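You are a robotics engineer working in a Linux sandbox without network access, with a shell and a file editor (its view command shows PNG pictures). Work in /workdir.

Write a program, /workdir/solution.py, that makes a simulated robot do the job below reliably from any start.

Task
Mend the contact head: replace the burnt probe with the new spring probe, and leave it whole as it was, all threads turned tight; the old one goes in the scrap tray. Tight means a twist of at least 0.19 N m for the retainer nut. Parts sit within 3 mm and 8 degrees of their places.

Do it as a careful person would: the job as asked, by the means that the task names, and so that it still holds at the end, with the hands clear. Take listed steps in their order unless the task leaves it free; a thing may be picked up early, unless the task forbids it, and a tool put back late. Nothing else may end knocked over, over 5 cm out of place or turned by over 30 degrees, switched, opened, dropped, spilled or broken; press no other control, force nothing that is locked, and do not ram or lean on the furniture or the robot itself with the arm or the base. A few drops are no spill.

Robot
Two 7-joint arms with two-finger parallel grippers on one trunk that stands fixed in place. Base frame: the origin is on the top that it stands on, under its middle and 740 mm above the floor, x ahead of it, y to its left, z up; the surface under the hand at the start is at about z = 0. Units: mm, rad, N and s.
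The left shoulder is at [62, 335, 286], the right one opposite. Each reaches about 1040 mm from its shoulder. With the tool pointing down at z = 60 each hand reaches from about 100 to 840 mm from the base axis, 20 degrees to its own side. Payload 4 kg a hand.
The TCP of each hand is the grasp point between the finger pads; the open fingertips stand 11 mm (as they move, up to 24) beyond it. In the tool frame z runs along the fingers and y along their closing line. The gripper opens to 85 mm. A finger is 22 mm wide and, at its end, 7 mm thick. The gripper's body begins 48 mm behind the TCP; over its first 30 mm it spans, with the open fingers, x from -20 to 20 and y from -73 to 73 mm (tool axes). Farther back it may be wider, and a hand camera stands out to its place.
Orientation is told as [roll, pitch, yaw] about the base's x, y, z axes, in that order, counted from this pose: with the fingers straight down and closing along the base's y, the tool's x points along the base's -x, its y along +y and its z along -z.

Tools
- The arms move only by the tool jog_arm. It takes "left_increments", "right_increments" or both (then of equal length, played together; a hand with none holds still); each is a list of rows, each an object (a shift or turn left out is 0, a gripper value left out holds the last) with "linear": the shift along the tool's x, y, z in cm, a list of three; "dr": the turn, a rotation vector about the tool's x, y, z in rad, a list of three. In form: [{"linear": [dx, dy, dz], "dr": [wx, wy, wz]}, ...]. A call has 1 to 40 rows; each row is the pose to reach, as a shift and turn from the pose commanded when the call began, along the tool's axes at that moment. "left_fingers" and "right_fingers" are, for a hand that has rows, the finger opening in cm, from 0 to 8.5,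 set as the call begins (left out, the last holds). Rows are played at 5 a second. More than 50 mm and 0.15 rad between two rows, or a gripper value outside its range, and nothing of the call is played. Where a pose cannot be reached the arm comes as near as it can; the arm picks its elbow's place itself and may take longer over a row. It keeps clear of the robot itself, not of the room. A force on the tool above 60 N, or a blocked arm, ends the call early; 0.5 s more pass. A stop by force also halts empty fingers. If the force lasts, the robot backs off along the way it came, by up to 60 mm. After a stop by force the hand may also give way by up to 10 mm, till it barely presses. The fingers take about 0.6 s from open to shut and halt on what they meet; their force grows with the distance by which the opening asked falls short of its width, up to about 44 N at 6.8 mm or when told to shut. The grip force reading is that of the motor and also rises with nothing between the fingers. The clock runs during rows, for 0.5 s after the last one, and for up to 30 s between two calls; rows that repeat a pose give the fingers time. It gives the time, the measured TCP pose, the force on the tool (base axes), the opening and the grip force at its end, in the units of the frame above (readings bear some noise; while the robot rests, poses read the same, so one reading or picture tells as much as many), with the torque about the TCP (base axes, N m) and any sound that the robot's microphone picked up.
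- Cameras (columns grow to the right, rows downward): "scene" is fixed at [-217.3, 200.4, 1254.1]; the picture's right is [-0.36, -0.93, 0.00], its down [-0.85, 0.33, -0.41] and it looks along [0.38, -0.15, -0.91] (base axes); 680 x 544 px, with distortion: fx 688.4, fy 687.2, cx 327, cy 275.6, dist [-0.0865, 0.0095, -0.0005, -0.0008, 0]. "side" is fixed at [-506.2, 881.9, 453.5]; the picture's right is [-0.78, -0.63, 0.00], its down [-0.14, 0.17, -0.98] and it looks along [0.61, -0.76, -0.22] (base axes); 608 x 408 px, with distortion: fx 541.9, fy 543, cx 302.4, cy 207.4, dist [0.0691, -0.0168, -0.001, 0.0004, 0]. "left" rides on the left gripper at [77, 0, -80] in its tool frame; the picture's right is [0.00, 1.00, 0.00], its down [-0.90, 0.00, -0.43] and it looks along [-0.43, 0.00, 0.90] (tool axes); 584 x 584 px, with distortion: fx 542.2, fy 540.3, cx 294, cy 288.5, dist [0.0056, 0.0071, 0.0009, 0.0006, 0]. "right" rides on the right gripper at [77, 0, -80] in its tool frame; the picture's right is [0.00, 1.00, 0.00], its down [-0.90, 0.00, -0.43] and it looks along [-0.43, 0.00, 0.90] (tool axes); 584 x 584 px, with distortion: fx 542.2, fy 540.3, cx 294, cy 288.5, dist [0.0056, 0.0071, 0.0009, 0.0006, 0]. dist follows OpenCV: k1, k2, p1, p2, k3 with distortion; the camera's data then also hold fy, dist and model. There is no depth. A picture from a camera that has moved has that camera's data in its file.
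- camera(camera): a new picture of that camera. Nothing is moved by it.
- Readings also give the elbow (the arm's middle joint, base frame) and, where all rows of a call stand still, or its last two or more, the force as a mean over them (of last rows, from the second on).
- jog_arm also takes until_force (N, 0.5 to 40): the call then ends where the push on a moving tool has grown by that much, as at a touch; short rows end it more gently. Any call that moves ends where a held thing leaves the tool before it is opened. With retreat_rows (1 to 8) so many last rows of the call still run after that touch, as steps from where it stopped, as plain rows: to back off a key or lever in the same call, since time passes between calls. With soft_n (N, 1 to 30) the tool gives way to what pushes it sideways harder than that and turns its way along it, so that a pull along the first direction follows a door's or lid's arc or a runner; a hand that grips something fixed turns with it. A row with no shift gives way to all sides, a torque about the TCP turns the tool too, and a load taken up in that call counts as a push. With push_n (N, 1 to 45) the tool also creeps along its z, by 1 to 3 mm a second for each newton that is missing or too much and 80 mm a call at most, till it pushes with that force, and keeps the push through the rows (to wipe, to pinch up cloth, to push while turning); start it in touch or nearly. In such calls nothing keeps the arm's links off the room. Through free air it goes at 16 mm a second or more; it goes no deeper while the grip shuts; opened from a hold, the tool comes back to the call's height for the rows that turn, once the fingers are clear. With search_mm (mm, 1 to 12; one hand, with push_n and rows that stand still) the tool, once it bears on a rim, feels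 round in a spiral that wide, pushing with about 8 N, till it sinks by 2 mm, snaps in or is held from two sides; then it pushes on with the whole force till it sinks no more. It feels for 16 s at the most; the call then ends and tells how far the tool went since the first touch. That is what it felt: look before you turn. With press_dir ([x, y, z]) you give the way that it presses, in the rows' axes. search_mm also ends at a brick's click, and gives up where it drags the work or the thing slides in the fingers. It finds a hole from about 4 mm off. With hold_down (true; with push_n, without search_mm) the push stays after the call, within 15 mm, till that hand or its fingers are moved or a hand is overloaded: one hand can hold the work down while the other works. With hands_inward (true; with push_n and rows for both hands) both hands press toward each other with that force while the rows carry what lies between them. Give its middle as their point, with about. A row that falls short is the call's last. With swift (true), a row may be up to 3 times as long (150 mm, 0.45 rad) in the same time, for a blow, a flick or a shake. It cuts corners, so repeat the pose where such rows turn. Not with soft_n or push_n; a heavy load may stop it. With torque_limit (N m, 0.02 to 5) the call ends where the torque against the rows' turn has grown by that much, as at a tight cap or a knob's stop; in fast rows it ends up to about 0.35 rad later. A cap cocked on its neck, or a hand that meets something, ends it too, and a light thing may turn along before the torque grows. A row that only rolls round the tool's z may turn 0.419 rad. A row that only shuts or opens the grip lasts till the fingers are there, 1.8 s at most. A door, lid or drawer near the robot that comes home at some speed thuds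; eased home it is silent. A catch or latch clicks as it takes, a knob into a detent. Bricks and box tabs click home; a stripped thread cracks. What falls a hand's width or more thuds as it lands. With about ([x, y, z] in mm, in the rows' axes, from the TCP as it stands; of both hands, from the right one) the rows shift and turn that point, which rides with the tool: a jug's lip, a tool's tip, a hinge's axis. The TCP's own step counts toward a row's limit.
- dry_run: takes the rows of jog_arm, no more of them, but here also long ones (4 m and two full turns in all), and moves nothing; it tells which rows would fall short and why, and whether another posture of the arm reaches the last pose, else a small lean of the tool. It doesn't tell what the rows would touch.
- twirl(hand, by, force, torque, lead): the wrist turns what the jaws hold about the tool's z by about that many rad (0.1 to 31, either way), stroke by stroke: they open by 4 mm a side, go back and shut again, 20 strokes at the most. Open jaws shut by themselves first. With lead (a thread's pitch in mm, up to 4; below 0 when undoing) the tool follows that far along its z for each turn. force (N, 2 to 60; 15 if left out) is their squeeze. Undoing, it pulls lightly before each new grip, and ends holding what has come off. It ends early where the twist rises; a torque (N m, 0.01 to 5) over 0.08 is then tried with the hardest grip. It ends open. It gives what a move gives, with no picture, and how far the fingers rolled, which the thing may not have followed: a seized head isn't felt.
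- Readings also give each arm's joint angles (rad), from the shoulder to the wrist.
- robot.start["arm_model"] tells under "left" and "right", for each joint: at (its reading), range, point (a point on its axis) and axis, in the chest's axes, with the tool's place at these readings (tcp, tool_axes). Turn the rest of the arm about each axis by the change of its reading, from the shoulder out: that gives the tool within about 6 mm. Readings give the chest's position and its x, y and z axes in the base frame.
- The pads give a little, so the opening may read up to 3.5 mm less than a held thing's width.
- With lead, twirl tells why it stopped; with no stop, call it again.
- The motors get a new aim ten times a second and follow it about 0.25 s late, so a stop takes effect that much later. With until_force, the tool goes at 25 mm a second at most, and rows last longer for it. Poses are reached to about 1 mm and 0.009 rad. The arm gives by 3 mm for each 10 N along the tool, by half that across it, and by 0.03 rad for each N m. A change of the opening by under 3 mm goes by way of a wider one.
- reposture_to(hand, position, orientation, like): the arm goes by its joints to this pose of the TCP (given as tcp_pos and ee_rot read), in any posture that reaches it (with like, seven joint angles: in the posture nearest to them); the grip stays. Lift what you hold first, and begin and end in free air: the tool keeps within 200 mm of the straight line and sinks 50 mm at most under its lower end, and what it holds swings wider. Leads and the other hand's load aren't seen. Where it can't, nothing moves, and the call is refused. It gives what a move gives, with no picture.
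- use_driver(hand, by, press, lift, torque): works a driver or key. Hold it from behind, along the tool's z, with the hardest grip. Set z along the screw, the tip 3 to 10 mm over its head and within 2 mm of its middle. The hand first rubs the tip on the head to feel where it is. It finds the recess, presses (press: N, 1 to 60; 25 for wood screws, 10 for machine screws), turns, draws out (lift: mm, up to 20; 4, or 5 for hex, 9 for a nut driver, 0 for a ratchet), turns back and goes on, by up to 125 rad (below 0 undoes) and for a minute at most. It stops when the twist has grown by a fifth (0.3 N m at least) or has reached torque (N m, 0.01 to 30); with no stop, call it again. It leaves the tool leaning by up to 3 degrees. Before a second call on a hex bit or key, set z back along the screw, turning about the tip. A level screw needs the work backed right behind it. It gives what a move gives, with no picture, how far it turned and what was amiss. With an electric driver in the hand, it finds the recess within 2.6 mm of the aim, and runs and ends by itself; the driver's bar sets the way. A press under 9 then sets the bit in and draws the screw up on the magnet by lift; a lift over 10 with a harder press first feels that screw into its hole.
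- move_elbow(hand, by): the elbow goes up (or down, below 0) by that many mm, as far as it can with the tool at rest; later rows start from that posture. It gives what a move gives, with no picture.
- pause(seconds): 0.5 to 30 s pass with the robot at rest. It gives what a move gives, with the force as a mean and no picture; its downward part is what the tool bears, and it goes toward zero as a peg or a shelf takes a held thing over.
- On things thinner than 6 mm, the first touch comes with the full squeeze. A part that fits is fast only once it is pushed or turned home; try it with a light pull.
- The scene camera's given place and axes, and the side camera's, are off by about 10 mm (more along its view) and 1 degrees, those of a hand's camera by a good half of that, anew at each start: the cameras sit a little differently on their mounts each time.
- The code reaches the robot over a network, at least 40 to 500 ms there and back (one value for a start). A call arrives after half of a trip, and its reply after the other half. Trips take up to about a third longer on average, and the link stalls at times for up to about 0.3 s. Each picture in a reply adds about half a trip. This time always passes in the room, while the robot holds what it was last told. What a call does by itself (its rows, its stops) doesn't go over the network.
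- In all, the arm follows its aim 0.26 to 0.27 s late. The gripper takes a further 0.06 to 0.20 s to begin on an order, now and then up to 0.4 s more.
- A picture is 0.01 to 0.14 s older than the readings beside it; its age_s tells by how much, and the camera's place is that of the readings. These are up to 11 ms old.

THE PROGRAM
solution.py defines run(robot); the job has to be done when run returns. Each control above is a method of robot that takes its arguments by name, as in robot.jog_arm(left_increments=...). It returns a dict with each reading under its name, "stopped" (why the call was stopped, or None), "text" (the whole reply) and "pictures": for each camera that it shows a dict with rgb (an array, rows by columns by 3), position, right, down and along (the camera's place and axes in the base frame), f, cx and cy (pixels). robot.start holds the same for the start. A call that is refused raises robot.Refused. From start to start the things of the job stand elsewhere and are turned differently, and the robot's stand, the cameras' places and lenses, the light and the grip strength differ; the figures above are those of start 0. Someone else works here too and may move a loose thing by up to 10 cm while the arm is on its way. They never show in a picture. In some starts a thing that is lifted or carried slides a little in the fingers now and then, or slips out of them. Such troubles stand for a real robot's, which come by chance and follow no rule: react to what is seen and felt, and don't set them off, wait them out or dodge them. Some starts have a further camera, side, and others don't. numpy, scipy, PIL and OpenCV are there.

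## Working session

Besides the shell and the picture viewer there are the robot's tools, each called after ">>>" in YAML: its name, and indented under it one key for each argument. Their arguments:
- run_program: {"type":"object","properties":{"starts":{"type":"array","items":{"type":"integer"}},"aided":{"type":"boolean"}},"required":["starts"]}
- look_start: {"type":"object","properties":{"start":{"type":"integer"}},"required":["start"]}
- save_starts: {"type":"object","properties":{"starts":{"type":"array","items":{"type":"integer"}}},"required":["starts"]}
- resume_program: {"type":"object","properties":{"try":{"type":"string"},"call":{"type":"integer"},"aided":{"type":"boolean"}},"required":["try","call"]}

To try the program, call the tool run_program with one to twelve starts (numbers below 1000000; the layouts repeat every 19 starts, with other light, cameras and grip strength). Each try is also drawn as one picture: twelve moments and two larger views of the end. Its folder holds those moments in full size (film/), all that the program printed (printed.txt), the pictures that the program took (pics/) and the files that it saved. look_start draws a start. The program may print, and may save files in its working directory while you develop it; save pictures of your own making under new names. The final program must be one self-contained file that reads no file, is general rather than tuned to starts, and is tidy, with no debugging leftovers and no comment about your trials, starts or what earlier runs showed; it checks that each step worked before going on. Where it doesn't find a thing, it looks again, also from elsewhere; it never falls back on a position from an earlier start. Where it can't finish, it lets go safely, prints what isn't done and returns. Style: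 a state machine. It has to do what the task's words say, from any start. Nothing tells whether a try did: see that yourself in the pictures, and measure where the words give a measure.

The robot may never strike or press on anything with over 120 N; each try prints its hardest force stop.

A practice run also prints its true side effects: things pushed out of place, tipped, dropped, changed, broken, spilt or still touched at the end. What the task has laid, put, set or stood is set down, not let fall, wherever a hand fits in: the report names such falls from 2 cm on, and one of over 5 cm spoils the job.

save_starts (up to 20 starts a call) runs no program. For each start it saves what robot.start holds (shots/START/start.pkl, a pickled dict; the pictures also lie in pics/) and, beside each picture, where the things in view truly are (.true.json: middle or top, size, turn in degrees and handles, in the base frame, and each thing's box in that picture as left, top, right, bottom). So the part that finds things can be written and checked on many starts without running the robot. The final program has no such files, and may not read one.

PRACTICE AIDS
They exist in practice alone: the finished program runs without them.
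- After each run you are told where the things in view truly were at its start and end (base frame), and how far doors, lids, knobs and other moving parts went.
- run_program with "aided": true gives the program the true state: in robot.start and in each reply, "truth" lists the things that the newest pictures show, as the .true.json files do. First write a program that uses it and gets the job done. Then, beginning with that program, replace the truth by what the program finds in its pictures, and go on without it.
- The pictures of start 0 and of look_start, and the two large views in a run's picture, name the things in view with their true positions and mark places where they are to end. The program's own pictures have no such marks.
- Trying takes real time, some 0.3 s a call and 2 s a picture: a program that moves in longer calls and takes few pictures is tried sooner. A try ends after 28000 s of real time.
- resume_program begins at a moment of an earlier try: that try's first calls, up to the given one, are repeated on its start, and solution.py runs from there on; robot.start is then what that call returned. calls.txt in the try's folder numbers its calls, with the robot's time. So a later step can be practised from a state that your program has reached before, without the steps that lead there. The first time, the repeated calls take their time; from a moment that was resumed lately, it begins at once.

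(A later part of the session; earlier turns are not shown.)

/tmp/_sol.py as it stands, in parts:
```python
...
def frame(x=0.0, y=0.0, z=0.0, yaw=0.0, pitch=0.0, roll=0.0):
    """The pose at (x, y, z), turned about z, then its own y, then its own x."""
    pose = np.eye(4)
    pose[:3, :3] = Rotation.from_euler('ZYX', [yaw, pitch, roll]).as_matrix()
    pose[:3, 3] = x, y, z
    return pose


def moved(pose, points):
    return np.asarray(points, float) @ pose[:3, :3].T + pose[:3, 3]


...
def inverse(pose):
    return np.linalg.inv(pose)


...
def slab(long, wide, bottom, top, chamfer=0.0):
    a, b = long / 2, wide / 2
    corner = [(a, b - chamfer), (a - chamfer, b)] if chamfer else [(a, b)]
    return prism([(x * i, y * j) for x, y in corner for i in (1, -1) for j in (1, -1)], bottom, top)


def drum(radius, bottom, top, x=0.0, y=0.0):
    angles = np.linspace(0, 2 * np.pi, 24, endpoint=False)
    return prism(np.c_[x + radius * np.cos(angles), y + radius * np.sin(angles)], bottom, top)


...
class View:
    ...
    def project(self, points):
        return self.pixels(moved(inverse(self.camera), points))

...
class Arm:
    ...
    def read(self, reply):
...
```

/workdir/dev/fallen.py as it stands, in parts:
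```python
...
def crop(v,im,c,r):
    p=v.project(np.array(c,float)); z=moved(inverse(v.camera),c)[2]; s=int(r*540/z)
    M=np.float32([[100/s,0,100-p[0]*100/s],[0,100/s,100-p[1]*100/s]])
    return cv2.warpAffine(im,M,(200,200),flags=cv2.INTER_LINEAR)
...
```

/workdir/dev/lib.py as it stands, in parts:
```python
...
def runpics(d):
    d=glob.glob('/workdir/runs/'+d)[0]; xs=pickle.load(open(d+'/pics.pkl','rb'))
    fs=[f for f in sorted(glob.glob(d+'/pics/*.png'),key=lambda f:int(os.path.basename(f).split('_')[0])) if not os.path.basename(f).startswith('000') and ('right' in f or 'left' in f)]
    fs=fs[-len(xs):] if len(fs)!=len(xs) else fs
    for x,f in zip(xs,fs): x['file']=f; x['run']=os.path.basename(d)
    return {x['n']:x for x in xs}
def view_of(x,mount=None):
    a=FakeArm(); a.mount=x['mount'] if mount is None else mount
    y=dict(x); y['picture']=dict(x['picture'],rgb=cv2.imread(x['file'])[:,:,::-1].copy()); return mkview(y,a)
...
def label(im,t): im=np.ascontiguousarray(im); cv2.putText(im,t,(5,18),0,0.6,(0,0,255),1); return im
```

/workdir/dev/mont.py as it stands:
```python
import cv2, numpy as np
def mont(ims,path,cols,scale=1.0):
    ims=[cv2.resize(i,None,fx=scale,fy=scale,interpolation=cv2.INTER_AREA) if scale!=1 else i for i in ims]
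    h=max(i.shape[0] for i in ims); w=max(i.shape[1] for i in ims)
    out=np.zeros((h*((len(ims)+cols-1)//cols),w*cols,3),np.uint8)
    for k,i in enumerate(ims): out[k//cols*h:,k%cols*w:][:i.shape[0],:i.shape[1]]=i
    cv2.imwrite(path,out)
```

>>> run_program:
  starts: [133,134,135,136,137,138,139,140,141,142,143,144]
  aided: true

```text
start 133: the program ran to its end; ended at 860 s after 293 calls; force stops 0; side effects: none; picture: runs/023_start133/film.png
truly, at the start (base frame, mm): spring probe middle [254.0, 194.0, 23.0], turned 139.0 degrees; probe retainer middle [190.0, 30.0, 67.0], turned -90.0 degrees; retainer nut middle [190.0, 30.0, 83.0], turned -90.0 degrees; probe guard middle [190.0, 30.0, 71.0], turned -90.0 degrees; scrap tray top [210.0, -220.0, 4.0], turned -90.0 degrees; leaflet middle [479.0, 150.0, 133.0], turned -84.0 degrees; scrap tray middle [210.0, -220.0, 15.0], turned -90.0 degrees
truly, at the end (base frame, mm): spring probe middle [190.0, 82.0, 55.0], turned -90.0 degrees; spring probe middle [190.0, 56.0, 55.0], turned -90.0 degrees; spring probe middle [254.0, 194.0, 23.0], turned 139.0 degrees; spring probe middle [190.0, -22.0, 55.0], turned -90.0 degrees; probe retainer middle [190.0, 30.0, 67.0], turned -90.0 degrees; retainer nut middle [37.0, 40.0, 11.0], turned 117.0 degrees; probe guard middle [315.0, 48.0, 31.0], turned -90.0 degrees; burnt probe middle [190.0, 4.0, 55.0], turned -90.0 degrees; scrap tray top [210.0, -220.0, 4.0], turned -90.0 degrees
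350 remove_nut dropped on purpose.
541 recover the nut is not to be seen.
699 recover the nut is not to be seen.
854 recover the nut is not to be seen.
859 give_up Not done: remove nut, remove retainer, find burnt probe, scrap burnt probe, fit new probe, fit retainer, fit n
end give_up 859.8 293 tumbles 0 nudges 0 cpu 151

start 134: the program ran to its end; ended at 2349 s after 972 calls; force stops 0; side effects: none; picture: runs/023_start134/film.png
truly, at the start (base frame, mm): spring probe middle [290.0, 182.0, 55.0], turned -90.0 degrees; spring probe middle [290.0, 156.0, 55.0], turned -90.0 degrees; spring probe middle [219.0, 190.0, 23.0], turned -150.0 degrees; spring probe middle [290.0, 78.0, 55.0], turned -90.0 degrees; probe retainer middle [290.0, 130.0, 67.0], turned -90.0 degrees; retainer nut middle [290.0, 130.0, 83.0], turned -90.0 degrees; probe guard middle [290.0, 130.0, 71.0], turned -90.0 degrees; burnt probe middle [290.0, 104.0, 55.0], turned -90.0 degrees; scrap tray top [310.0, -120.0, 4.0], turned -90.0 degrees; leaflet middle [503.0, 122.0, 133.0], turned -84.0 degrees; scrap tray middle [310.0, -120.0, 15.0], turned -90.0 degrees; spares block middle [290.0, 340.0, 8.0], turned -90.0 degrees
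truly, at the end (base frame, mm): spring probe middle [290.0, 182.0, 55.0], turned -90.0 degrees; spring probe middle [290.0, 156.0, 55.0], turned -90.0 degrees; spring probe middle [290.0, 104.0, 55.0], turned 156.0 degrees; spring probe middle [290.0, 78.0, 55.0], turned -90.0 degrees; probe retainer middle [290.0, 130.0, 67.0], turned -90.0 degrees; retainer nut middle [290.0, 130.0, 83.0], turned 149.0 degrees; probe guard middle [290.0, 130.0, 71.0], turned -90.0 degrees; burnt probe middle [310.0, -120.0, 27.0], turned -135.0 degrees; scrap tray top [310.0, -120.0, 4.0], turned -90.0 degrees
104 remove_guard dropped on purpose.
382 remove_nut row 21 (right hand): the held thing left the tool.
533 recover row 19 (right hand): the held thing left the tool.
1127 recover the nut has left the fingers.
1483 fit_nut the nut has left the fingers.
1928 fit_nut the nut does not go into its place.
2012 fit_nut row 13 (right hand): the held thing left the tool.
end withdraw 2348.9 972 tumbles 14 nudges 1 cpu 388

start 135: the program ran to its end; ended at 1242 s after 420 calls; force stops 0; side effects: none; picture: runs/023_start135/film.png
truly, at the start (base frame, mm): spring probe middle [240.0, 32.0, 55.0], turned -90.0 degrees; spring probe middle [240.0, 6.0, 55.0], turned -90.0 degrees; spring probe middle [195.0, 231.0, 23.0], turned 65.0 degrees; spring probe middle [240.0, -72.0, 55.0], turned -90.0 degrees; probe retainer middle [240.0, -20.0, 67.0], turned -90.0 degrees; retainer nut middle [240.0, -20.0, 83.0], turned -90.0 degrees; probe guard middle [240.0, -20.0, 71.0], turned -90.0 degrees; burnt probe middle [240.0, -46.0, 55.0], turned -90.0 degrees; scrap tray top [260.0, -270.0, 4.0], turned -90.0 degrees; leaflet middle [468.0, -86.0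, 133.0], turned -77.0 degrees; spares block middle [240.0, 190.0, 8.0], turned -90.0 degrees; scrap tray middle [260.0, -270.0, 15.0], turned -90.0 degrees
truly, at the end (base frame, mm): spring probe middle [240.0, 32.0, 55.0], turned -90.0 degrees; spring probe middle [240.0, 6.0, 55.0], turned -90.0 degrees; spring probe middle [240.0, -72.0, 55.0], turned -90.0 degrees; probe retainer middle [241.0, -20.0, 67.0], turned -90.0 degrees; retainer nut middle [240.0, -20.0, 83.0], turned 51.0 degrees; probe guard middle [240.0, -20.0, 71.0], turned -90.0 degrees; burnt probe middle [262.0, -270.0, 27.0], turned -165.0 degrees; scrap tray top [260.0, -270.0, 4.0], turned -90.0 degrees
535 fit_retainer dropped on purpose.
841 fit_guard the guard is not where it should be.
936 fit_guard dropped on purpose.
end withdraw 1242.2 420 tumbles 0 nudges 2 cpu 144

start 136: the program ran to its end; ended at 1267 s after 497 calls; force stops 0; side effects: none; picture: runs/023_start136/film.png
truly, at the start (base frame, mm): spring probe middle [518.0, -10.0, 55.0], turned 0.0 degrees; spring probe middle [544.0, -10.0, 55.0], turned 0.0 degrees; spring probe middle [512.0, -69.0, 23.0], turned -168.0 degrees; spring probe middle [622.0, -10.0, 55.0], turned 0.0 degrees; probe retainer middle [570.0, -10.0, 67.0], turned 0.0 degrees; retainer nut middle [570.0, -10.0, 83.0], turned 0.0 degrees; probe guard middle [570.0, -10.0, 71.0], turned 0.0 degrees; burnt probe middle [596.0, -10.0, 55.0], turned 0.0 degrees; scrap tray top [820.0, 10.0, 4.0], turned 0.0 degrees; leaflet middle [537.0, 199.0, 133.0], turned 1.0 degrees; spares block middle [360.0, -10.0, 8.0], turned 0.0 degrees
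truly, at the end (base frame, mm): spring probe middle [518.0, -10.0, 55.0], turned 0.0 degrees; spring probe middle [544.0, -10.0, 55.0], turned 0.0 degrees; spring probe middle [596.0, -10.0, 55.0], turned 68.0 degrees; spring probe middle [622.0, -10.0, 55.0], turned 0.0 degrees; probe retainer middle [570.0, -11.0, 67.0], turned 0.0 degrees; retainer nut middle [570.0, -10.0, 83.0], turned -126.0 degrees; probe guard middle [570.0, -10.0, 71.0], turned 0.0 degrees; burnt probe middle [821.0, 10.0, 27.0], turned -34.0 degrees; scrap tray top [820.0, 10.0, 4.0], turned 0.0 degrees
364 remove_retainer dropped on purpose.
454 scrap_burnt_probe steep 0.7
509 fit_new_probe the new probe is not where it should be.
586 recover the new probe has left the fingers.
752 fit_nut dropped on purpose.
end withdraw 1266.7 497 tumbles 3 nudges 0 cpu 138

start 137: the program ran to its end; ended at 779 s after 286 calls; force stops 0; side effects: none; picture: runs/023_start137/film.png
truly, at the start (base frame, mm): spring probe middle [518.0, -10.0, 55.0], turned 0.0 degrees; spring probe middle [544.0, -10.0, 55.0], turned 0.0 degrees; spring probe middle [442.0, -47.0, 23.0], turned -100.0 degrees; spring probe middle [622.0, -10.0, 55.0], turned 0.0 degrees; probe retainer middle [570.0, -10.0, 67.0], turned 0.0 degrees; retainer nut middle [570.0, -10.0, 83.0], turned 0.0 degrees; probe guard middle [570.0, -10.0, 71.0], turned 0.0 degrees; burnt probe middle [596.0, -10.0, 55.0], turned 0.0 degrees; scrap tray top [820.0, 10.0, 4.0], turned 0.0 degrees; leaflet middle [683.0, 230.0, 133.0], turned 6.0 degrees; spares block middle [360.0, -10.0, 8.0], turned 0.0 degrees
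truly, at the end (base frame, mm): spring probe middle [518.0, -10.0, 55.0], turned 0.0 degrees; spring probe middle [544.0, -10.0, 55.0], turned 0.0 degrees; spring probe middle [557.0, -46.0, 23.0], turned -143.0 degrees; spring probe middle [622.0, -10.0, 55.0], turned 0.0 degrees; probe retainer middle [335.0, 152.0, 5.0], turned 45.0 degrees; retainer nut middle [408.0, 80.0, 12.0], turned 101.0 degrees; probe guard middle [587.0, -137.0, 31.0], turned 0.0 degrees; burnt probe middle [818.0, 11.0, 27.0], turned 42.0 degrees; scrap tray top [820.0, 10.0, 4.0], turned 0.0 degrees; spares block middle [360.0, -10.0, 8.0], turned 0.0 degrees; leaflet middle [683.0, 230.0, 133.0], turned 6.0 degrees; scrap tray middle [820.0, 10.0, 15.0], turned 0.0 degrees
444 scrap_burnt_probe steep 0.7
520 fit_new_probe dropped on purpose.
552 recover the new probe cannot be stood up.
593 recover the new probe cannot be stood up.
647 recover the new probe cannot be stood up.
701 recover the new probe cannot be stood up.
753 recover the new probe cannot be stood up.
779 give_up Not done: fit new probe, fit retainer, fit nut, tighten nut, fit guard, withdraw
end give_up 779.2 286 tumbles 5 nudges 6 cpu 139

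start 138: the program ran to its end; ended at 1625 s after 609 calls; force stops 0; side effects: none; picture: runs/023_start138/film.png
truly, at the start (base frame, mm): spring probe middle [253.0, -197.0, 55.0], turned -45.0 degrees; spring probe middle [351.0, -198.0, 23.0], turned -26.0 degrees; probe retainer middle [290.0, -233.0, 67.0], turned -45.0 degrees; retainer nut middle [290.0, -233.0, 83.0], turned -45.0 degrees; probe guard middle [290.0, -233.0, 71.0], turned -45.0 degrees; scrap tray top [481.0, -396.0, 4.0], turned -45.0 degrees; leaflet middle [504.0, -53.0, 133.0], turned -41.0 degrees; scrap tray middle [481.0, -396.0, 15.0], turned -45.0 degrees
truly, at the end (base frame, mm): spring probe middle [253.0, -197.0, 55.0], turned -45.0 degrees; spring probe middle [309.0, -252.0, 55.0], turned 59.0 degrees; probe retainer middle [290.0, -233.0, 67.0], turned -45.0 degrees; retainer nut middle [290.0, -233.0, 83.0], turned 173.0 degrees; probe guard middle [290.0, -233.0, 71.0], turned -45.0 degrees; burnt probe middle [480.0, -398.0, 27.0], turned -13.0 degrees; scrap tray top [479.0, -399.0, 4.0], turned -43.0 degrees
108 remove_guard dropped on purpose.
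727 fit_new_probe the new probe is not where it should be.
1291 fit_guard dropped on purpose.
end withdraw 1624.5 609 tumbles 6 nudges 0 cpu 231

start 139: the program ran to its end; ended at 998 s after 341 calls; force stops 0; side effects: none; picture: runs/023_start139/film.png
truly, at the start (base frame, mm): spring probe middle [418.0, -10.0, 55.0], turned 0.0 degrees; spring probe middle [444.0, -10.0, 55.0], turned 0.0 degrees; spring probe middle [499.0, 47.0, 23.0], turned 144.0 degrees; spring probe middle [522.0, -10.0, 55.0], turned 0.0 degrees; probe retainer middle [470.0, -10.0, 67.0], turned 0.0 degrees; retainer nut middle [470.0, -10.0, 83.0], turned 0.0 degrees; probe guard middle [470.0, -10.0, 71.0], turned 0.0 degrees; burnt probe middle [496.0, -10.0, 55.0], turned 0.0 degrees; scrap tray top [720.0, 10.0, 4.0], turned 0.0 degrees; leaflet middle [596.0, 232.0, 133.0], turned 17.0 degrees; spares block middle [260.0, -10.0, 8.0], turned 0.0 degrees; scrap tray middle [720.0, 10.0, 15.0], turned 0.0 degrees
truly, at the end (base frame, mm): spring probe middle [418.0, -10.0, 55.0], turned 0.0 degrees; spring probe middle [444.0, -10.0, 55.0], turned 0.0 degrees; spring probe middle [496.0, -10.0, 55.0], turned 75.0 degrees; spring probe middle [522.0, -10.0, 55.0], turned 0.0 degrees; probe retainer middle [470.0, -10.0, 67.0], turned 0.0 degrees; retainer nut middle [470.0, -10.0, 83.0], turned 134.0 degrees; probe guard middle [470.0, -10.0, 71.0], turned 0.0 degrees; burnt probe middle [719.0, 11.0, 27.0], turned -45.0 degrees; scrap tray top [720.0, 10.0, 4.0], turned 0.0 degrees
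554 fit_retainer dropped on purpose.
658 fit_nut dropped on purpose.
end withdraw 997.4 341 tumbles 0 nudges 0 cpu 66

start 140: the program ran to its end; ended at 1128 s after 411 calls; force stops 0; side effects: none; picture: runs/023_start140/film.png
truly, at the start (base frame, mm): spring probe middle [240.0, 132.0, 55.0], turned -90.0 degrees; spring probe middle [240.0, 106.0, 55.0], turned -90.0 degrees; spring probe middle [310.0, 0.0, 23.0], turned -88.0 degrees; probe retainer middle [240.0, 80.0, 67.0], turned -90.0 degrees; retainer nut middle [240.0, 80.0, 83.0], turned -90.0 degrees; probe guard middle [240.0, 80.0, 71.0], turned -90.0 degrees; scrap tray top [260.0, -170.0, 4.0], turned -90.0 degrees; scrap tray middle [260.0, -170.0, 15.0], turned -90.0 degrees; leaflet middle [561.0, 195.0, 133.0], turned -89.0 degrees; spares block middle [240.0, 290.0, 8.0], turned -90.0 degrees
truly, at the end (base frame, mm): spring probe middle [240.0, 132.0, 55.0], turned -90.0 degrees; spring probe middle [240.0, 106.0, 55.0], turned -90.0 degrees; spring probe middle [240.0, 54.0, 55.0], turned -30.0 degrees; probe retainer middle [239.0, 80.0, 67.0], turned -90.0 degrees; retainer nut middle [240.0, 80.0, 83.0], turned 17.0 degrees; probe guard middle [240.0, 80.0, 71.0], turned 90.0 degrees
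128 remove_guard dropped on purpose.
594 fit_retainer dropped on purpose.
975 fit_guard the guard is not where it should be.
end withdraw 1128.2 411 tumbles 1 nudges 0 cpu 114

start 141: the program ran to its end; ended at 1142 s after 430 calls; force stops 0; side effects: none; picture: runs/023_start141/film.png
truly, at the start (base frame, mm): spring probe middle [59.0, 159.0, 23.0], turned -160.0 degrees; probe retainer middle [240.0, 80.0, 67.0], turned -90.0 degrees; retainer nut middle [240.0, 80.0, 83.0], turned -90.0 degrees; probe guard middle [240.0, 80.0, 71.0], turned -90.0 degrees; scrap tray top [260.0, -170.0, 4.0], turned -90.0 degrees; leaflet middle [511.0, -33.0, 133.0], turned -79.0 degrees; spares block middle [240.0, 290.0, 8.0], turned -90.0 degrees; scrap tray middle [260.0, -170.0, 15.0], turned -90.0 degrees
truly, at the end (base frame, mm): spring probe middle [240.0, 54.0, 55.0], turned -160.0 degrees; probe retainer middle [241.0, 80.0, 67.0], turned -90.0 degrees; retainer nut middle [240.0, 80.0, 83.0], turned 150.0 degrees; probe guard middle [240.0, 80.0, 71.0], turned -90.0 degrees; scrap tray top [260.0, -170.0, 4.0], turned -90.0 degrees
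331 remove_nut dropped on purpose.
500 fit_new_probe dropped on purpose.
616 fit_new_probe there is no clear way for the hand.
end withdraw 1142.1 430 tumbles 2 nudges 0 cpu 118

start 142: the program ran to its end; ended at 1772 s after 630 calls; force stops 0; side effects: none; picture: runs/023_start142/film.png
truly, at the start (base frame, mm): spring probe middle [418.0, -10.0, 55.0], turned 0.0 degrees; spring probe middle [444.0, -10.0, 55.0], turned 0.0 degrees; spring probe middle [219.0, -92.0, 23.0], turned 57.0 degrees; spring probe middle [522.0, -10.0, 55.0], turned 0.0 degrees; probe retainer middle [470.0, -10.0, 67.0], turned 0.0 degrees; retainer nut middle [470.0, -10.0, 83.0], turned 0.0 degrees; probe guard middle [470.0, -10.0, 71.0], turned 0.0 degrees; burnt probe middle [496.0, -10.0, 55.0], turned 0.0 degrees; scrap tray top [720.0, 10.0, 4.0], turned 0.0 degrees; leaflet middle [445.0, 209.0, 133.0], turned -1.0 degrees; spares block middle [260.0, -10.0, 8.0], turned 0.0 degrees
truly, at the end (base frame, mm): spring probe middle [418.0, -10.0, 55.0], turned 0.0 degrees; spring probe middle [444.0, -10.0, 55.0], turned 0.0 degrees; spring probe middle [496.0, -10.0, 55.0], turned 69.0 degrees; spring probe middle [522.0, -10.0, 55.0], turned 0.0 degrees; probe retainer middle [470.0, -10.0, 67.0], turned 0.0 degrees; retainer nut middle [470.0, -10.0, 83.0], turned 33.0 degrees; probe guard middle [470.0, -10.0, 71.0], turned -180.0 degrees; burnt probe middle [720.0, 10.0, 27.0], turned -37.0 degrees; scrap tray top [720.0, 10.0, 4.0], turned 0.0 degrees
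115 remove_guard dropped on purpose.
870 scrap_burnt_probe steep 0.7
922 fit_new_probe there is no clear way for the hand.
1248 fit_nut dropped on purpose.
1402 fit_nut the fingers did not close on the nut.
end withdraw 1771.4 630 tumbles 5 nudges 0 cpu 236

start 143: the program ran to its end; ended at 1683 s after 581 calls; force stops 0; side effects: none; picture: runs/023_start143/film.png
truly, at the start (base frame, mm): spring probe middle [290.0, 82.0, 55.0], turned -90.0 degrees; spring probe middle [290.0, 56.0, 55.0], turned -90.0 degrees; spring probe middle [230.0, 187.0, 23.0], turned -124.0 degrees; spring probe middle [290.0, -22.0, 55.0], turned -90.0 degrees; probe retainer middle [290.0, 30.0, 67.0], turned -90.0 degrees; retainer nut middle [290.0, 30.0, 83.0], turned -90.0 degrees; probe guard middle [290.0, 30.0, 71.0], turned -90.0 degrees; burnt probe middle [290.0, 4.0, 55.0], turned -90.0 degrees; scrap tray top [310.0, -220.0, 4.0], turned -90.0 degrees; scrap tray middle [310.0, -220.0, 15.0], turned -90.0 degrees; spares block middle [290.0, 240.0, 8.0], turned -90.0 degrees; leaflet middle [597.0, 101.0, 133.0], turned -92.0 degrees
truly, at the end (base frame, mm): spring probe middle [290.0, 82.0, 55.0], turned -90.0 degrees; spring probe middle [290.0, 56.0, 55.0], turned -90.0 degrees; spring probe middle [290.0, 4.0, 55.0], turned -24.0 degrees; spring probe middle [290.0, -22.0, 55.0], turned -90.0 degrees; probe retainer middle [291.0, 31.0, 67.0], turned -90.0 degrees; retainer nut middle [290.0, 30.0, 83.0], turned 61.0 degrees; probe guard middle [290.0, 30.0, 71.0], turned 90.0 degrees; burnt probe middle [311.0, -220.0, 27.0], turned -89.0 degrees; scrap tray top [310.0, -220.0, 4.0], turned -90.0 degrees
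546 fit_new_probe dropped on purpose.
811 fit_retainer dropped on purpose.
1182 fit_guard row 8 (right hand): the held thing left the tool.
end withdraw 1682.6 581 tumbles 4 nudges 0 cpu 168

start 144: the program ran to its end; ended at 1160 s after 423 calls; force stops 0; side effects: none; picture: runs/023_start144/film.png
truly, at the start (base frame, mm): spring probe middle [240.0, 32.0, 55.0], turned -90.0 degrees; spring probe middle [240.0, 6.0, 55.0], turned -90.0 degrees; spring probe middle [131.0, 234.0, 23.0], turned -112.0 degrees; spring probe middle [240.0, -72.0, 55.0], turned -90.0 degrees; probe retainer middle [240.0, -20.0, 67.0], turned -90.0 degrees; retainer nut middle [240.0, -20.0, 83.0], turned -90.0 degrees; probe guard middle [240.0, -20.0, 71.0], turned -90.0 degrees; burnt probe middle [240.0, -46.0, 55.0], turned -90.0 degrees; leaflet middle [488.0, -105.0, 133.0], turned -104.0 degrees; spares block middle [240.0, 190.0, 8.0], turned -90.0 degrees; scrap tray middle [260.0, -270.0, 15.0], turned -90.0 degrees
truly, at the end (base frame, mm): spring probe middle [240.0, 32.0, 55.0], turned -90.0 degrees; spring probe middle [240.0, 6.0, 55.0], turned -90.0 degrees; spring probe middle [131.0, 234.0, 23.0], turned -112.0 degrees; spring probe middle [240.0, -72.0, 55.0], turned -90.0 degrees; probe retainer middle [240.0, -20.0, 67.0], turned -90.0 degrees; retainer nut middle [7.0, 54.0, 12.0], turned 83.0 degrees; probe guard middle [348.0, 88.0, 31.0], turned -90.0 degrees; burnt probe middle [240.0, -46.0, 55.0], turned -90.0 degrees; scrap tray middle [260.0, -270.0, 15.0], turned -90.0 degrees
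343 remove_nut dropped on purpose.
612 recover the nut is not to be seen.
882 recover the nut is not to be seen.
1154 recover the nut is not to be seen.
1159 give_up Not done: remove nut, remove retainer, find burnt probe, scrap burnt probe, fit new probe, fit retainer, fit n
end give_up 1159.7 423 tumbles 0 nudges 0 cpu 239
```

```bash
cd /workdir; cat dev/lg.sh; for s in 133 144; do echo == $s; awk '/STATE remove_nut/{f=1} f{print; n++} n>34{exit}' runs/023_start$s/log.txt | grep -v twirl | cut -c1-210 | sed -n 8,30p; done
```

```text
#!/bin/bash
# lg.sh run t0 t1 [k]   k: key lines only
f=$(ls /workdir/runs/$1/log.txt)
awk -v a=$2 -v b=$3 '$1>=a && $1<=b' $f | { if [ -n "$4" ]; then grep -v "   #\|look #"; else cat; fi; } | sed -E "s/the force on the tool changed by as much as was asked[^']*/T/; s/; the commanded pose[^']*//; s/ \(right hand\)//; s/jog_arm //; s/'hand': 'right',? ?//; s/right hand out of reach, approached as far as the arm can/OOR/; s/ +/ /g; s/'//g; s/until_force/uf/; s/ Mz -?0.0[0-9]?//; s/ F \[-?[01]\.[0-9], -?[01]\.[0-9], -?[01]\.[0-9]\]//" | cut -c1-230
== 133
 339.7    #80 jog_arm {'n': 4} [190.0, 29.7, 138.9] [-1.14  0.01] IN[ 0.5 -0.2  1.7] tilt 1 w 23.6 F [-0.4, 0.0, -0.5] Mz 0.0 q [ 0.89 -1.38  1.21  2.98] 
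 343.6    #81 jog_arm {'n': 16} [190.1, 30.5, 139.4] [-2.91 -0.  ] IN[0.1 0.6 1.2] tilt 1 w 23.6 F [0.8, -0.2, 0.6] Mz 0.0 q [ 0.61 -0.96  0.94  1.53] 
 345.7    #82 move_elbow {'hand': 'right', 'by': 200} [190.0, 30.2, 139.7] [-2.91 -0.  ] IN[ 0.2 -0.1  1.5] tilt 1 w 23.6 F [0.6, -0.6, -0.4] Mz -0.02 q [ 0.43 -0.35  0.8   1.94] ['right hand out of reach, appr
 349.4    #83 jog_arm {'n': 3} [164.7, 51.5, 125.9] [3.01 0.  ] IN[0.7 0.5 1.7] tilt 1 w 23.6 F [-0.4, -0.3, 0.1] Mz 0.04 q [ 0.46 -0.26  0.76  1.55] 
 349.4   DROP nut at [164.7  51.5 125.9]
 350.4    #84 jog_arm {'n': 2, 'fingers': 5.36} [147.1, 64.6, 117.0] [2.77 0.  ] IN[ 95.  -63.5  84.2] tilt 67 w 54.3 F [-0.4, 0.0, -0.1] Mz -0.01 q [ 0.49 -0.2   0.74  1.29] ['heard: thud']
 350.4   NO WAY 554 [[ 81.63 120.74  83.7    1.8    0.01]]
 350.4 PRINT remove_nut Trouble: dropped on purpose.
 350.4 STATE recover (share 1.00)
 352.6    #86 jog_arm {'n': 1, 'fingers': 6.23} [147.1, 64.5, 117.3] [2.77 0.  ]  w 62.4 F [0.3, -0.1, -0.2] Mz -0.02 q [ 0.49 -0.2   0.74  1.29] 
 355.4    #88 jog_arm {'n': 5} [147.3, 65.6, 221.2] [2.77 0.  ]  w 62.4 F [1.1, -0.4, 0.2] Mz -0.02 q [ 0.33 -0.21  1.06  1.35] 
 359.0    #89 jog_arm {'n': 14, 'fingers': 8.5} [138.7, 30.8, 342.2] [1.35 0.44]  w 85.1 F [-0.6, 0.1, -0.3] Mz 0.02 q [-0.16 -0.23  0.88  0.07] 
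 360.1   look #91 [138.7   30.8  342.1    1.35   0.44]
 360.1   match nut 1 ([207.8, 10.2, 11.5], 97, 0) 0.0
 366.2    #92 jog_arm {'n': 19, 'fingers': 8.5} [251.6, -21.0, 239.9] [-0.72 -0.15]  w 85.1 F [-0.3, 0.4, -0.9] Mz 0.03 q [ 0.2  -0.04  1.06 -1.54] 
 367.3   look #94 [251.6  -20.9  239.9   -0.72  -0.15]
 370.8    #95 jog_arm {'n': 12, 'fingers': 8.5} [257.6, 77.5, 238.7] [ 0.58 -0.15]  w 85.1 F [0.6, -0.1, 0.5] Mz -0.02 q [ 0.52 -0.3   1.34 -0.6 ] 
 372.0   look #97 [257.7   77.4  239.     0.57  -0.15]
 375.5    #98 jog_arm {'n': 12, 'fingers': 8.5} [162.5, 108.5, 239.8] [ 1.88 -0.15]  w 85.1 F [0.5, -0.2, -0.3] Mz 0.03 q [ 0.56 -0.58  1.39  0.21] 
 376.7    #99 move_elbow {'hand': 'right', 'by': 200} [162.6, 108.6, 239.6] [ 1.87 -0.15]  w 85.1 F [1.4, -0.5, -0.4] Mz 0.02 q [ 0.54 -0.46  1.38  0.27] ['right hand out of reach, approached as far as the arm 
 377.9   look #101 [162.7  108.5  239.6    1.87  -0.15]
 381.4    #102 jog_arm {'n': 12, 'fingers': 8.5} [108.2, 27.8, 238.7] [-3.11 -0.15]  w 85.1 F [-0.2, -0.4, -0.3] Mz 0.0 q [ 0.3  -0.82  1.13  1.27] 
 382.9    #103 move_elbow {'hand': 'right', 'by': 200} [108.2, 27.7, 238.7] [-3.11 -0.15]  w 85.1 F [0.0, 0.0, 0.2] Mz 0.03 q [ 0.23 -0.47  1.09  1.4 ] ['right hand out of reach, approached as far as the arm ca
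== 144
 336.7    #72 jog_arm {'n': 16} [239.7, -19.5, 139.3] [-3.1  0. ] IN[-1.4  0.2  1.3] tilt 1 w 23.1 F [0.2, 0.3, 0.0] Mz 0.02 q [ 0.53 -0.94  0.85  1.55] 
 338.6    #73 move_elbow {'hand': 'right', 'by': 200} [239.7, -19.5, 138.8] [-3.1 -0. ] IN[-1.4  0.2  0.8] tilt 1 w 23.1 F [-1.7, 0.3, 1.0] Mz 0.0 q [ 0.39 -0.44  0.74  1.91] ['right hand out of reach, approach
 342.5    #74 jog_arm {'n': 5} [197.3, 30.1, 116.7] [ 2.58 -0.  ] IN[-0.8 -0.2  0.7] tilt 1 w 23.1 F [0.3, 1.2, 0.9] Mz 0.01 q [ 0.46 -0.26  0.72  1.19] 
 342.5   DROP nut at [197.3  30.1 116.7]
 343.5    #75 jog_arm {'n': 2, 'fingers': 5.31} [181.1, 48.5, 107.3] [ 2.33 -0.  ] IN[ 123.1 -122.    73.4] tilt 90 w 53.2 F [0.6, -0.5, -0.1] Mz 0.01 q [ 0.5  -0.2   0.71  0.93] 
 343.5   NO WAY 715 [[131.94 105.21  83.5    1.61  -0.01]]
 343.5 PRINT remove_nut Trouble: dropped on purpose.
 343.5 STATE recover (share 1.00)
 345.6    #77 jog_arm {'n': 1, 'fingers': 6.12} [180.7, 48.1, 107.5] [ 2.33 -0.  ]  w 61.3 F [-0.6, -0.5, 0.5] Mz -0.01 q [ 0.5  -0.2   0.71  0.93] 
 348.4    #79 jog_arm {'n': 5} [180.1, 49.2, 220.3] [ 2.33 -0.  ]  w 61.3 F [-0.5, -1.4, 1.0] Mz -0.01 q [ 0.32 -0.21  1.05  1.  ] 
 351.3    #80 jog_arm {'n': 11, 'fingers': 8.5} [170.7, 23.9, 334.3] [1.26 0.44]  w 85.2 F [1.2, -0.2, -0.1] Mz 0.0 q [-0.14 -0.22  0.86  0.07] 
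 352.5   look #82 [170.7   23.9  334.2    1.26   0.44]
 352.5   match nut 1 ([3.5, 53.7, 11.6], -56, 67) 0.43
 358.5    #83 jog_arm {'n': 19, 'fingers': 8.5} [56.4, 40.2, 146.9] [-0.23 -0.15]  w 85.2 F [0.3, -1.0, -0.8] Mz -0.03 q [ 0.39 -0.37  0.75 -1.74] 
 359.6   look #85 [ 56.5   40.2  147.1   -0.23  -0.15]
 363.2    #86 jog_arm {'n': 13, 'fingers': 8.5} [30.1, 103.9, 147.1] [ 1.07 -0.15]  w 85.2 F [1.3, 0.6, -0.2] Mz 0.0 q [ 0.65 -0.62  1.09 -0.83] 
 364.6    #87 move_elbow {'hand': 'right', 'by': 200} [30.0, 103.6, 146.8] [ 1.07 -0.15]  w 85.2 F [0.5, -0.2, 0.6] Mz -0.01 q [ 0.59 -0.36  1.06 -0.67] ['right hand out of reach, approached as far as the arm c
 365.8   look #89 [ 30.1  103.7  146.8    1.07  -0.15]
 368.8    #90 jog_arm {'n': 10, 'fingers': 8.5} [-22.0, 105.0, 146.5] [ 2.02 -0.15]  w 85.2 F [0.0, 0.1, -0.3] Mz -0.02 q [ 0.66 -0.56  1.15 -0.08] 
 370.7    #91 move_elbow {'hand': 'right', 'by': 200} [-22.0, 105.0, 146.8] [ 2.02 -0.15]  w 85.2 F [-0.2, 0.5, -1.1] Mz -0.04 q [ 0.59 -0.06  1.1   0.19] ['right hand out of reach, approached as far as the arm
 371.8   look #93 [-21.9  105.   146.6    2.02  -0.15]
 376.0    #94 jog_arm {'n': 16, 'fingers': 8.5} [26.3, 68.1, 196.5] [-2.62  0.44]  w 85.2 F [0.8, -0.1, -0.5] Mz 0.0 q [ 0.63 -0.68  1.23  2.07] 
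 377.5    #95 move_elbow {'hand': 'right', 'by': 200} [26.2, 67.5, 195.7] [-2.62  0.44]  w 85.2 F [-0.4, -0.4, -0.3] Mz -0.01 q [ 0.56 -0.37  1.25  2.24] ['right hand out of reach, approached as far as the arm 
```

```bash
cd /workdir; awk '/DROP new probe/{f=1} f{print; n++} n>42{exit}' runs/023_start137/log.txt | cut -c1-200
```

```text
 519.0   DROP new probe at [547.1 -57.5 117. ]
 520.1    #183 jog_arm {'n': 2, 'fingers': 4.18} [577.5, -24.7, 131.1] [ 0.04 -0.01] IN[-21.6  20.7  90.2] tilt 28 w 42.5 F [0.5, 0.2, 0.0] Mz -0.01 q [ 0.86 -0.26  1.18 -0.62] 
 520.1   NO WAY 2 [[595.28 -10.22 139.    -0.    -0.  ]]
 520.1 PRINT fit_new_probe Trouble: dropped on purpose.
 520.1 STATE recover (share 0.96)
 522.3    #185 jog_arm {'n': 1, 'fingers': 5.05} [577.4, -24.9, 131.7] [ 0.04 -0.  ]  w 50.3 F [0.4, 0.8, 0.7] Mz -0.04 q [ 0.86 -0.26  1.17 -0.62] 
 525.2    #187 jog_arm {'n': 5} [578.3, -26.9, 218.7] [ 0.04 -0.  ]  w 50.3 F [0.7, -0.2, -0.1] Mz -0.01 q [ 0.79 -0.26  1.39 -0.59] 
 527.6    #188 jog_arm {'n': 8, 'fingers': 8.5} [546.5, -46.3, 338.7] [0.53 0.43]  w 85.1 F [-0.8, -0.2, 0.3] Mz 0.03 q [ 0.34 -0.45  0.93 -0.17] 
 528.8   look #190 [546.6  -46.3  338.6    0.53   0.43]
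 528.8   match new probe 1 ([557.5, -44.4, 23.0], 35, 0) 0.84
 534.4    #191 jog_arm {'n': 18, 'fingers': 8.5} [565.8, -95.3, 165.0] [-1.43 -0.15]  w 85.1 F [0.6, -0.4, 0.2] Mz -0.02 q [ 0.69 -0.04  1.08 -1.72] 
 535.5   look #193 [565.8  -95.2  165.1   -1.43  -0.15]
 539.2    #194 jog_arm {'n': 13, 'fingers': 8.5} [608.2, -52.4, 165.6] [-0.13 -0.15]  w 85.1 F [-0.3, 0.1, 0.5] Mz 0.01 q [ 0.98 -0.27  1.52 -0.65] 
 540.4   look #196 [608.2  -52.5  165.7   -0.13  -0.15]
 544.1    #197 jog_arm {'n': 13, 'fingers': 8.5} [578.1, 1.8, 164.7] [ 1.17 -0.15]  w 85.1 F [0.2, -0.4, 0.1] Mz 0.0 q [ 1.01 -0.45  1.57  0.39] 
 545.3   look #199 [578.1    1.8  164.7    1.17  -0.15]
 549.0    #200 jog_arm {'n': 13, 'fingers': 8.5} [519.7, -13.6, 166.0] [ 2.47 -0.15]  w 85.1 F [0.2, 0.1, -0.2] Mz 0.0 q [ 0.8  -0.73  1.24  1.34] 
 550.8    #201 move_elbow {'hand': 'right', 'by': 200} [519.7, -13.5, 166.2] [ 2.47 -0.15]  w 85.1 F [0.0, 0.3, 0.5] Mz 0.0 q [ 0.71 -0.31  1.12  1.55] ['right hand out of reach, approached as far as 
 552.0   look #203 [519.7  -13.6  165.8    2.47  -0.15]
 552.0   match new probe 5 ([557.1, -45.6, 22.4], -150, 26) 0.74
 552.0   LOCATE new probe ok ([557.1, -45.6, 22.4], -88, 26) TRUE ([557.0, -46.0, 23.0], -143.0, 28, [-2.0, 47.0])
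 552.0   TUMBLE new probe
 552.0   pinches (0, [], 0)
 552.0   TUMBLED False ([557.1, -45.6, 22.4], -88, 26)
 552.0   MADE ROOM False
 552.0   NUDGE new probe
 552.0   NUDGED False
 552.0 PRINT recover Trouble: the new probe cannot be stood up.
 552.0 STATE recover (share 0.74)
 564.0    #205 jog_arm {'n': 1, 'fingers': 8.5} [519.7, -13.6, 165.9] [ 2.47 -0.15]  w 85.1 F [-0.1, 0.0, 1.0] Mz -0.02 q [ 0.71 -0.31  1.12  1.55] 
 566.7    #207 jog_arm {'n': 4} [521.7, -13.4, 220.6] [ 2.47 -0.15]  w 85.1 F [0.0, 1.0, -0.1] Mz 0.02 q [ 0.66 -0.33  1.26  1.59] 
 571.1    #208 jog_arm {'n': 18, 'fingers': 8.5} [525.7, -66.5, 336.4] [0.53 0.44]  w 85.1 F [-0.8, -0.2, 1.2] Mz -0.04 q [ 0.24 -0.03  0.88  0.02] 
 572.3   look #210 [525.8  -66.5  336.3    0.53   0.44]
 572.3   match new probe 1 ([557.3, -36.4, 6.0], 93, 90) 0.44
 577.9    #211 jog_arm {'n': 18, 'fingers': 8.5} [565.8, -85.9, 148.5] [-1.42 -0.15]  w 85.1 F [0.2, -0.4, -0.2] Mz 0.01 q [ 0.72  0.33  1.1  -1.52] 
 579.1   look #213 [565.8  -85.9  148.6   -1.42  -0.15]
 582.6    #214 jog_arm {'n': 12, 'fingers': 8.5} [607.3, -42.7, 148.8] [-0.12 -0.15]  w 85.1 F [-0.5, 0.6, -0.2] Mz 0.01 q [ 0.98  0.07  1.5  -0.52] 
 583.8   look #216 [607.3  -42.7  148.9   -0.12  -0.15]
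 587.4    #217 jog_arm {'n': 12, 'fingers': 8.5} [576.9, 11.0, 148.5] [ 1.19 -0.15]  w 85.1 F [-0.1, 0.1, -0.7] Mz -0.03 q [ 0.99 -0.11  1.51  0.52] 
 588.5   look #219 [576.9   10.9  148.5    1.19  -0.15]
 592.1    #220 jog_arm {'n': 12, 'fingers': 8.5} [517.4, -5.7, 148.5] [ 2.48 -0.15]  w 85.1 F [-0.1, 0.5, -0.5] Mz -0.02 q [ 0.75 -0.39  1.11  1.5 ] 
 593.2   look #222 [517.4   -5.6  148.3    2.48  -0.15]
 593.2   match new probe 5 ([557.4, -45.7, 22.4], -88, 26) 0.72
```

```bash
cd /workdir; cat > dev/crop.py <<'E'
# crop.py run:n,n x y z [half] ...
exec(open('/workdir/dev/lib.py').read())
ims=[]; a=sys.argv[1:]
while a:
    run,ns=a[0].split(':'); p=np.array(a[1:4],float); half=int(a[4]); a=a[5:]; P=runpics(run)
    for n in ns.split(','):
        v=view_of(P[int(n)]); c=v.project(p[None])[0]
        im=cv2.warpAffine(v.rgb[:,:,::-1].copy(),np.array([[1,0,half-c[0]],[0,1,half-c[1]]])*150/half,(300,300),flags=cv2.INTER_CUBIC)
        ims.append(label(im,'%s #%s'%(run[-3:],n)))
mont.mont(ims,'/workdir/v/m.png',5)
E
grep "look #" runs/023_start133/log.txt | awk '$1>360 && $1<545{printf "%s ",$3}'; echo; grep "match" runs/023_start133/log.txt | awk '$1>350 && $1<545' | cut -c1-100; grep "match" runs/023_start144/log.txt | awk '$1>350 && $1<400' | cut -c1-100; python3 dev/crop.py 023_start137:190,193,196,199,203 557 -46 23 80 023_start144:82,85,89,93,97 7 54 12 150 023_start133:91,94,97,101,105 37 40 11 150
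```

```text
#91 #94 #97 #101 #105 #108 #112 #116 #119 #123 #127 #131 #135 #138 #142 #145 #149 #154 #157 #161 #165 
 360.1   match nut 1 ([207.8, 10.2, 11.5], 97, 0) 0.0
 384.1   match nut 5 ([314.1, 58.7, 72.6], 20, 73) 0.0
 402.1   match nut 1 ([181.6, 15.1, 11.5], 154, 0) 0.0
 408.8   match nut 1 ([170.3, -197.9, 11.6], -1, 67) 0.52
 437.6   match nut 5 ([194.6, 21.2, 91.0], 96, 0) 0.0
 437.6   match nut 1 ([191.0, 40.4, 11.5], -131, 0) 0.0
 454.8   match nut 1 ([87.5, 392.1, 11.5], -63, 0) 0.0
 461.9   match nut 1 ([149.1, 399.7, 11.5], -24, 0) 0.0
 468.8   match nut 1 ([420.7, 183.8, 11.5], -63, 0) 0.0
 480.2   match nut 1 ([30.7, -392.2, 11.5], 141, 0) 0.0
 487.9   match nut 1 ([533.9, 97.8, 11.5], -179, 0) 0.0
 496.3   match nut 1 ([152.5, -236.2, 11.5], 68, 0) 0.02
 507.6   match nut 1 ([642.5, -198.0, 11.5], 15, 0) 0.0
 514.9   match nut 1 ([160.4, -705.4, 11.5], 15, 0) 0.0
 530.9   match nut 1 ([-233.8, -500.9, 11.5], -131, 0) 0.0
 541.6   match nut 1 ([635.0, -578.4, 11.5], 15, 0) 0.0
 352.5   match nut 1 ([3.5, 53.7, 11.6], -56, 67) 0.43
 378.6   match nut 5 ([-39.0, 41.1, 75.2], 156, 150) 0.0
 378.6   match nut 1 ([315.8, -98.6, 11.5], 44, 0) 0.0
```

View /workdir/v/m.png

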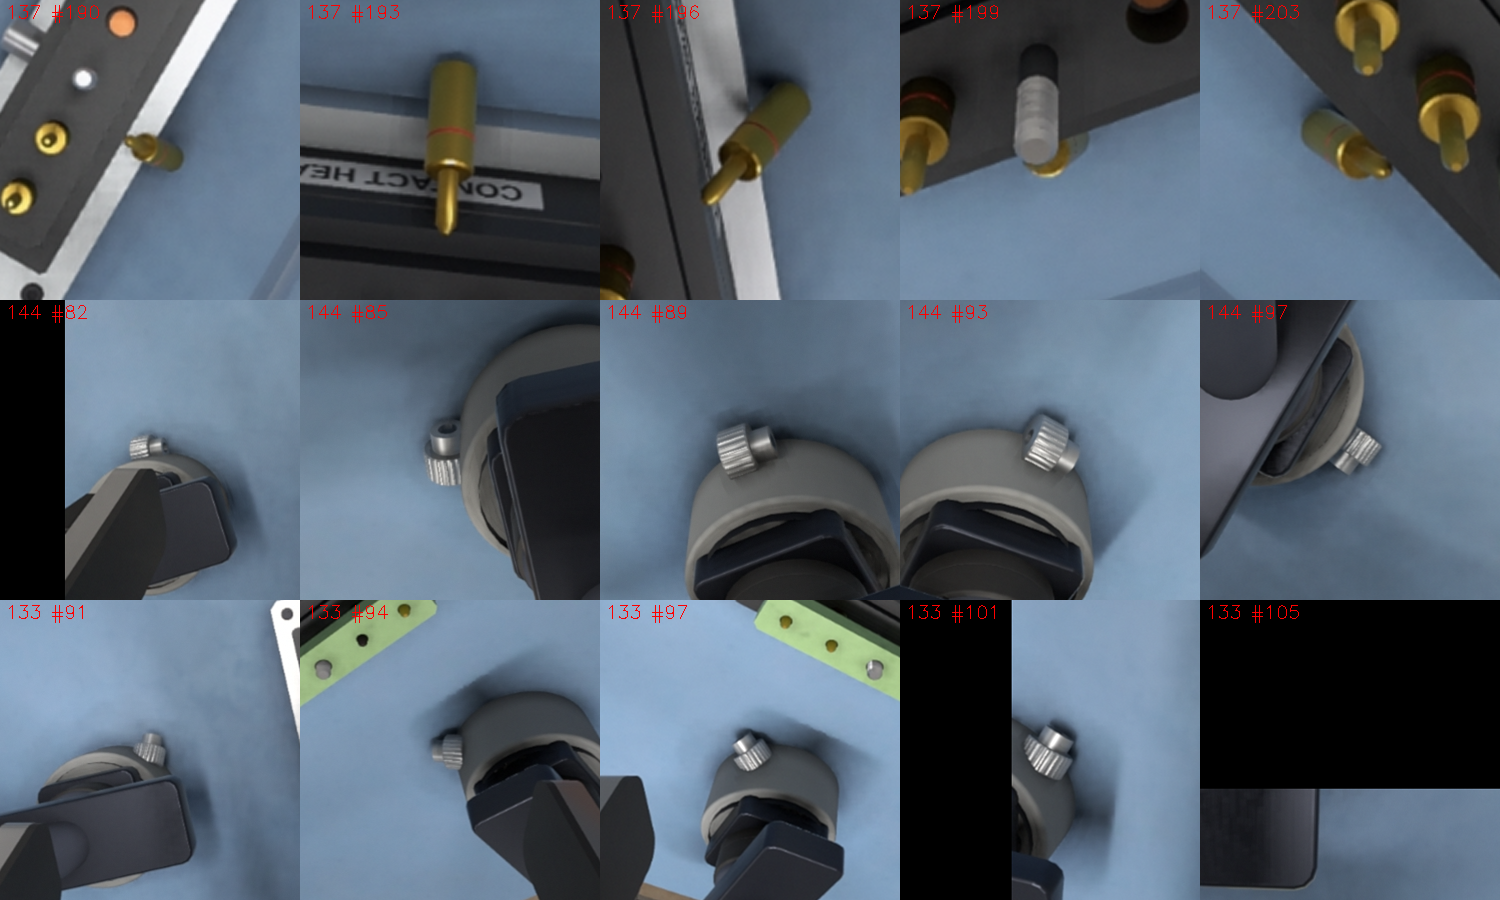

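```bash
cd /workdir; cat > dev/t19.py <<'E'
exec(open('/workdir/dev/lib.py').read())
ims=[]
def show(run,n,p,half,pieces):
    v=view_of(runpics(run)[n]); c=v.project(np.array([p],float))[0]; k=190/half
    im=cv2.warpAffine(v.rgb[:,:,::-1].copy(),np.array([[1,0,half-c[0]],[0,1,half-c[1]]])*k,(380,380),flags=cv2.INTER_CUBIC)
    im=np.clip(255*(im/255.)**0.7,0,255).astype(np.uint8)
    for pc in pieces:
        f=(v.project(pc)+half-c)*k
        cv2.polylines(im,[np.round(cv2.convexHull(f.astype(np.float32))*16).astype(np.int32)],True,(0,0,255),1,cv2.LINE_AA,4)
    ims.append(label(im,'%s #%s'%(run[-3:],n)))
P=[drum(43,0,0),drum(43,40,40),moved(frame(-25,0,85),slab(200,60,-18,18))]
for n in (82,85,89,93,97): show('023_start144',n,(0,0,30),260,P)
for n in (91,94,97): show('023_start133',n,(0,0,30),260,P)
# views of the columns
k=0
for run in ('023_start133','023_start144'):
    for n,x in runpics(run).items():
        if n>170: break
        v=view_of(x)
        for c in ((60,-330),(60,330)):
            q=v.project(np.array([[*c,20.]]))[0]
            if 110<q[0]<470 and 90<q[1]<420 and k<4 and moved(inverse(v.camera),[*c,20])[2]>0: show(run,n,(*c,20),200,[drum(46,0,0,*c),drum(46,60,60,*c)]); k+=1
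mont.mont(ims,'/workdir/v/m.png',4)
E
python3 dev/t19.py
```

```text
(no output)
```

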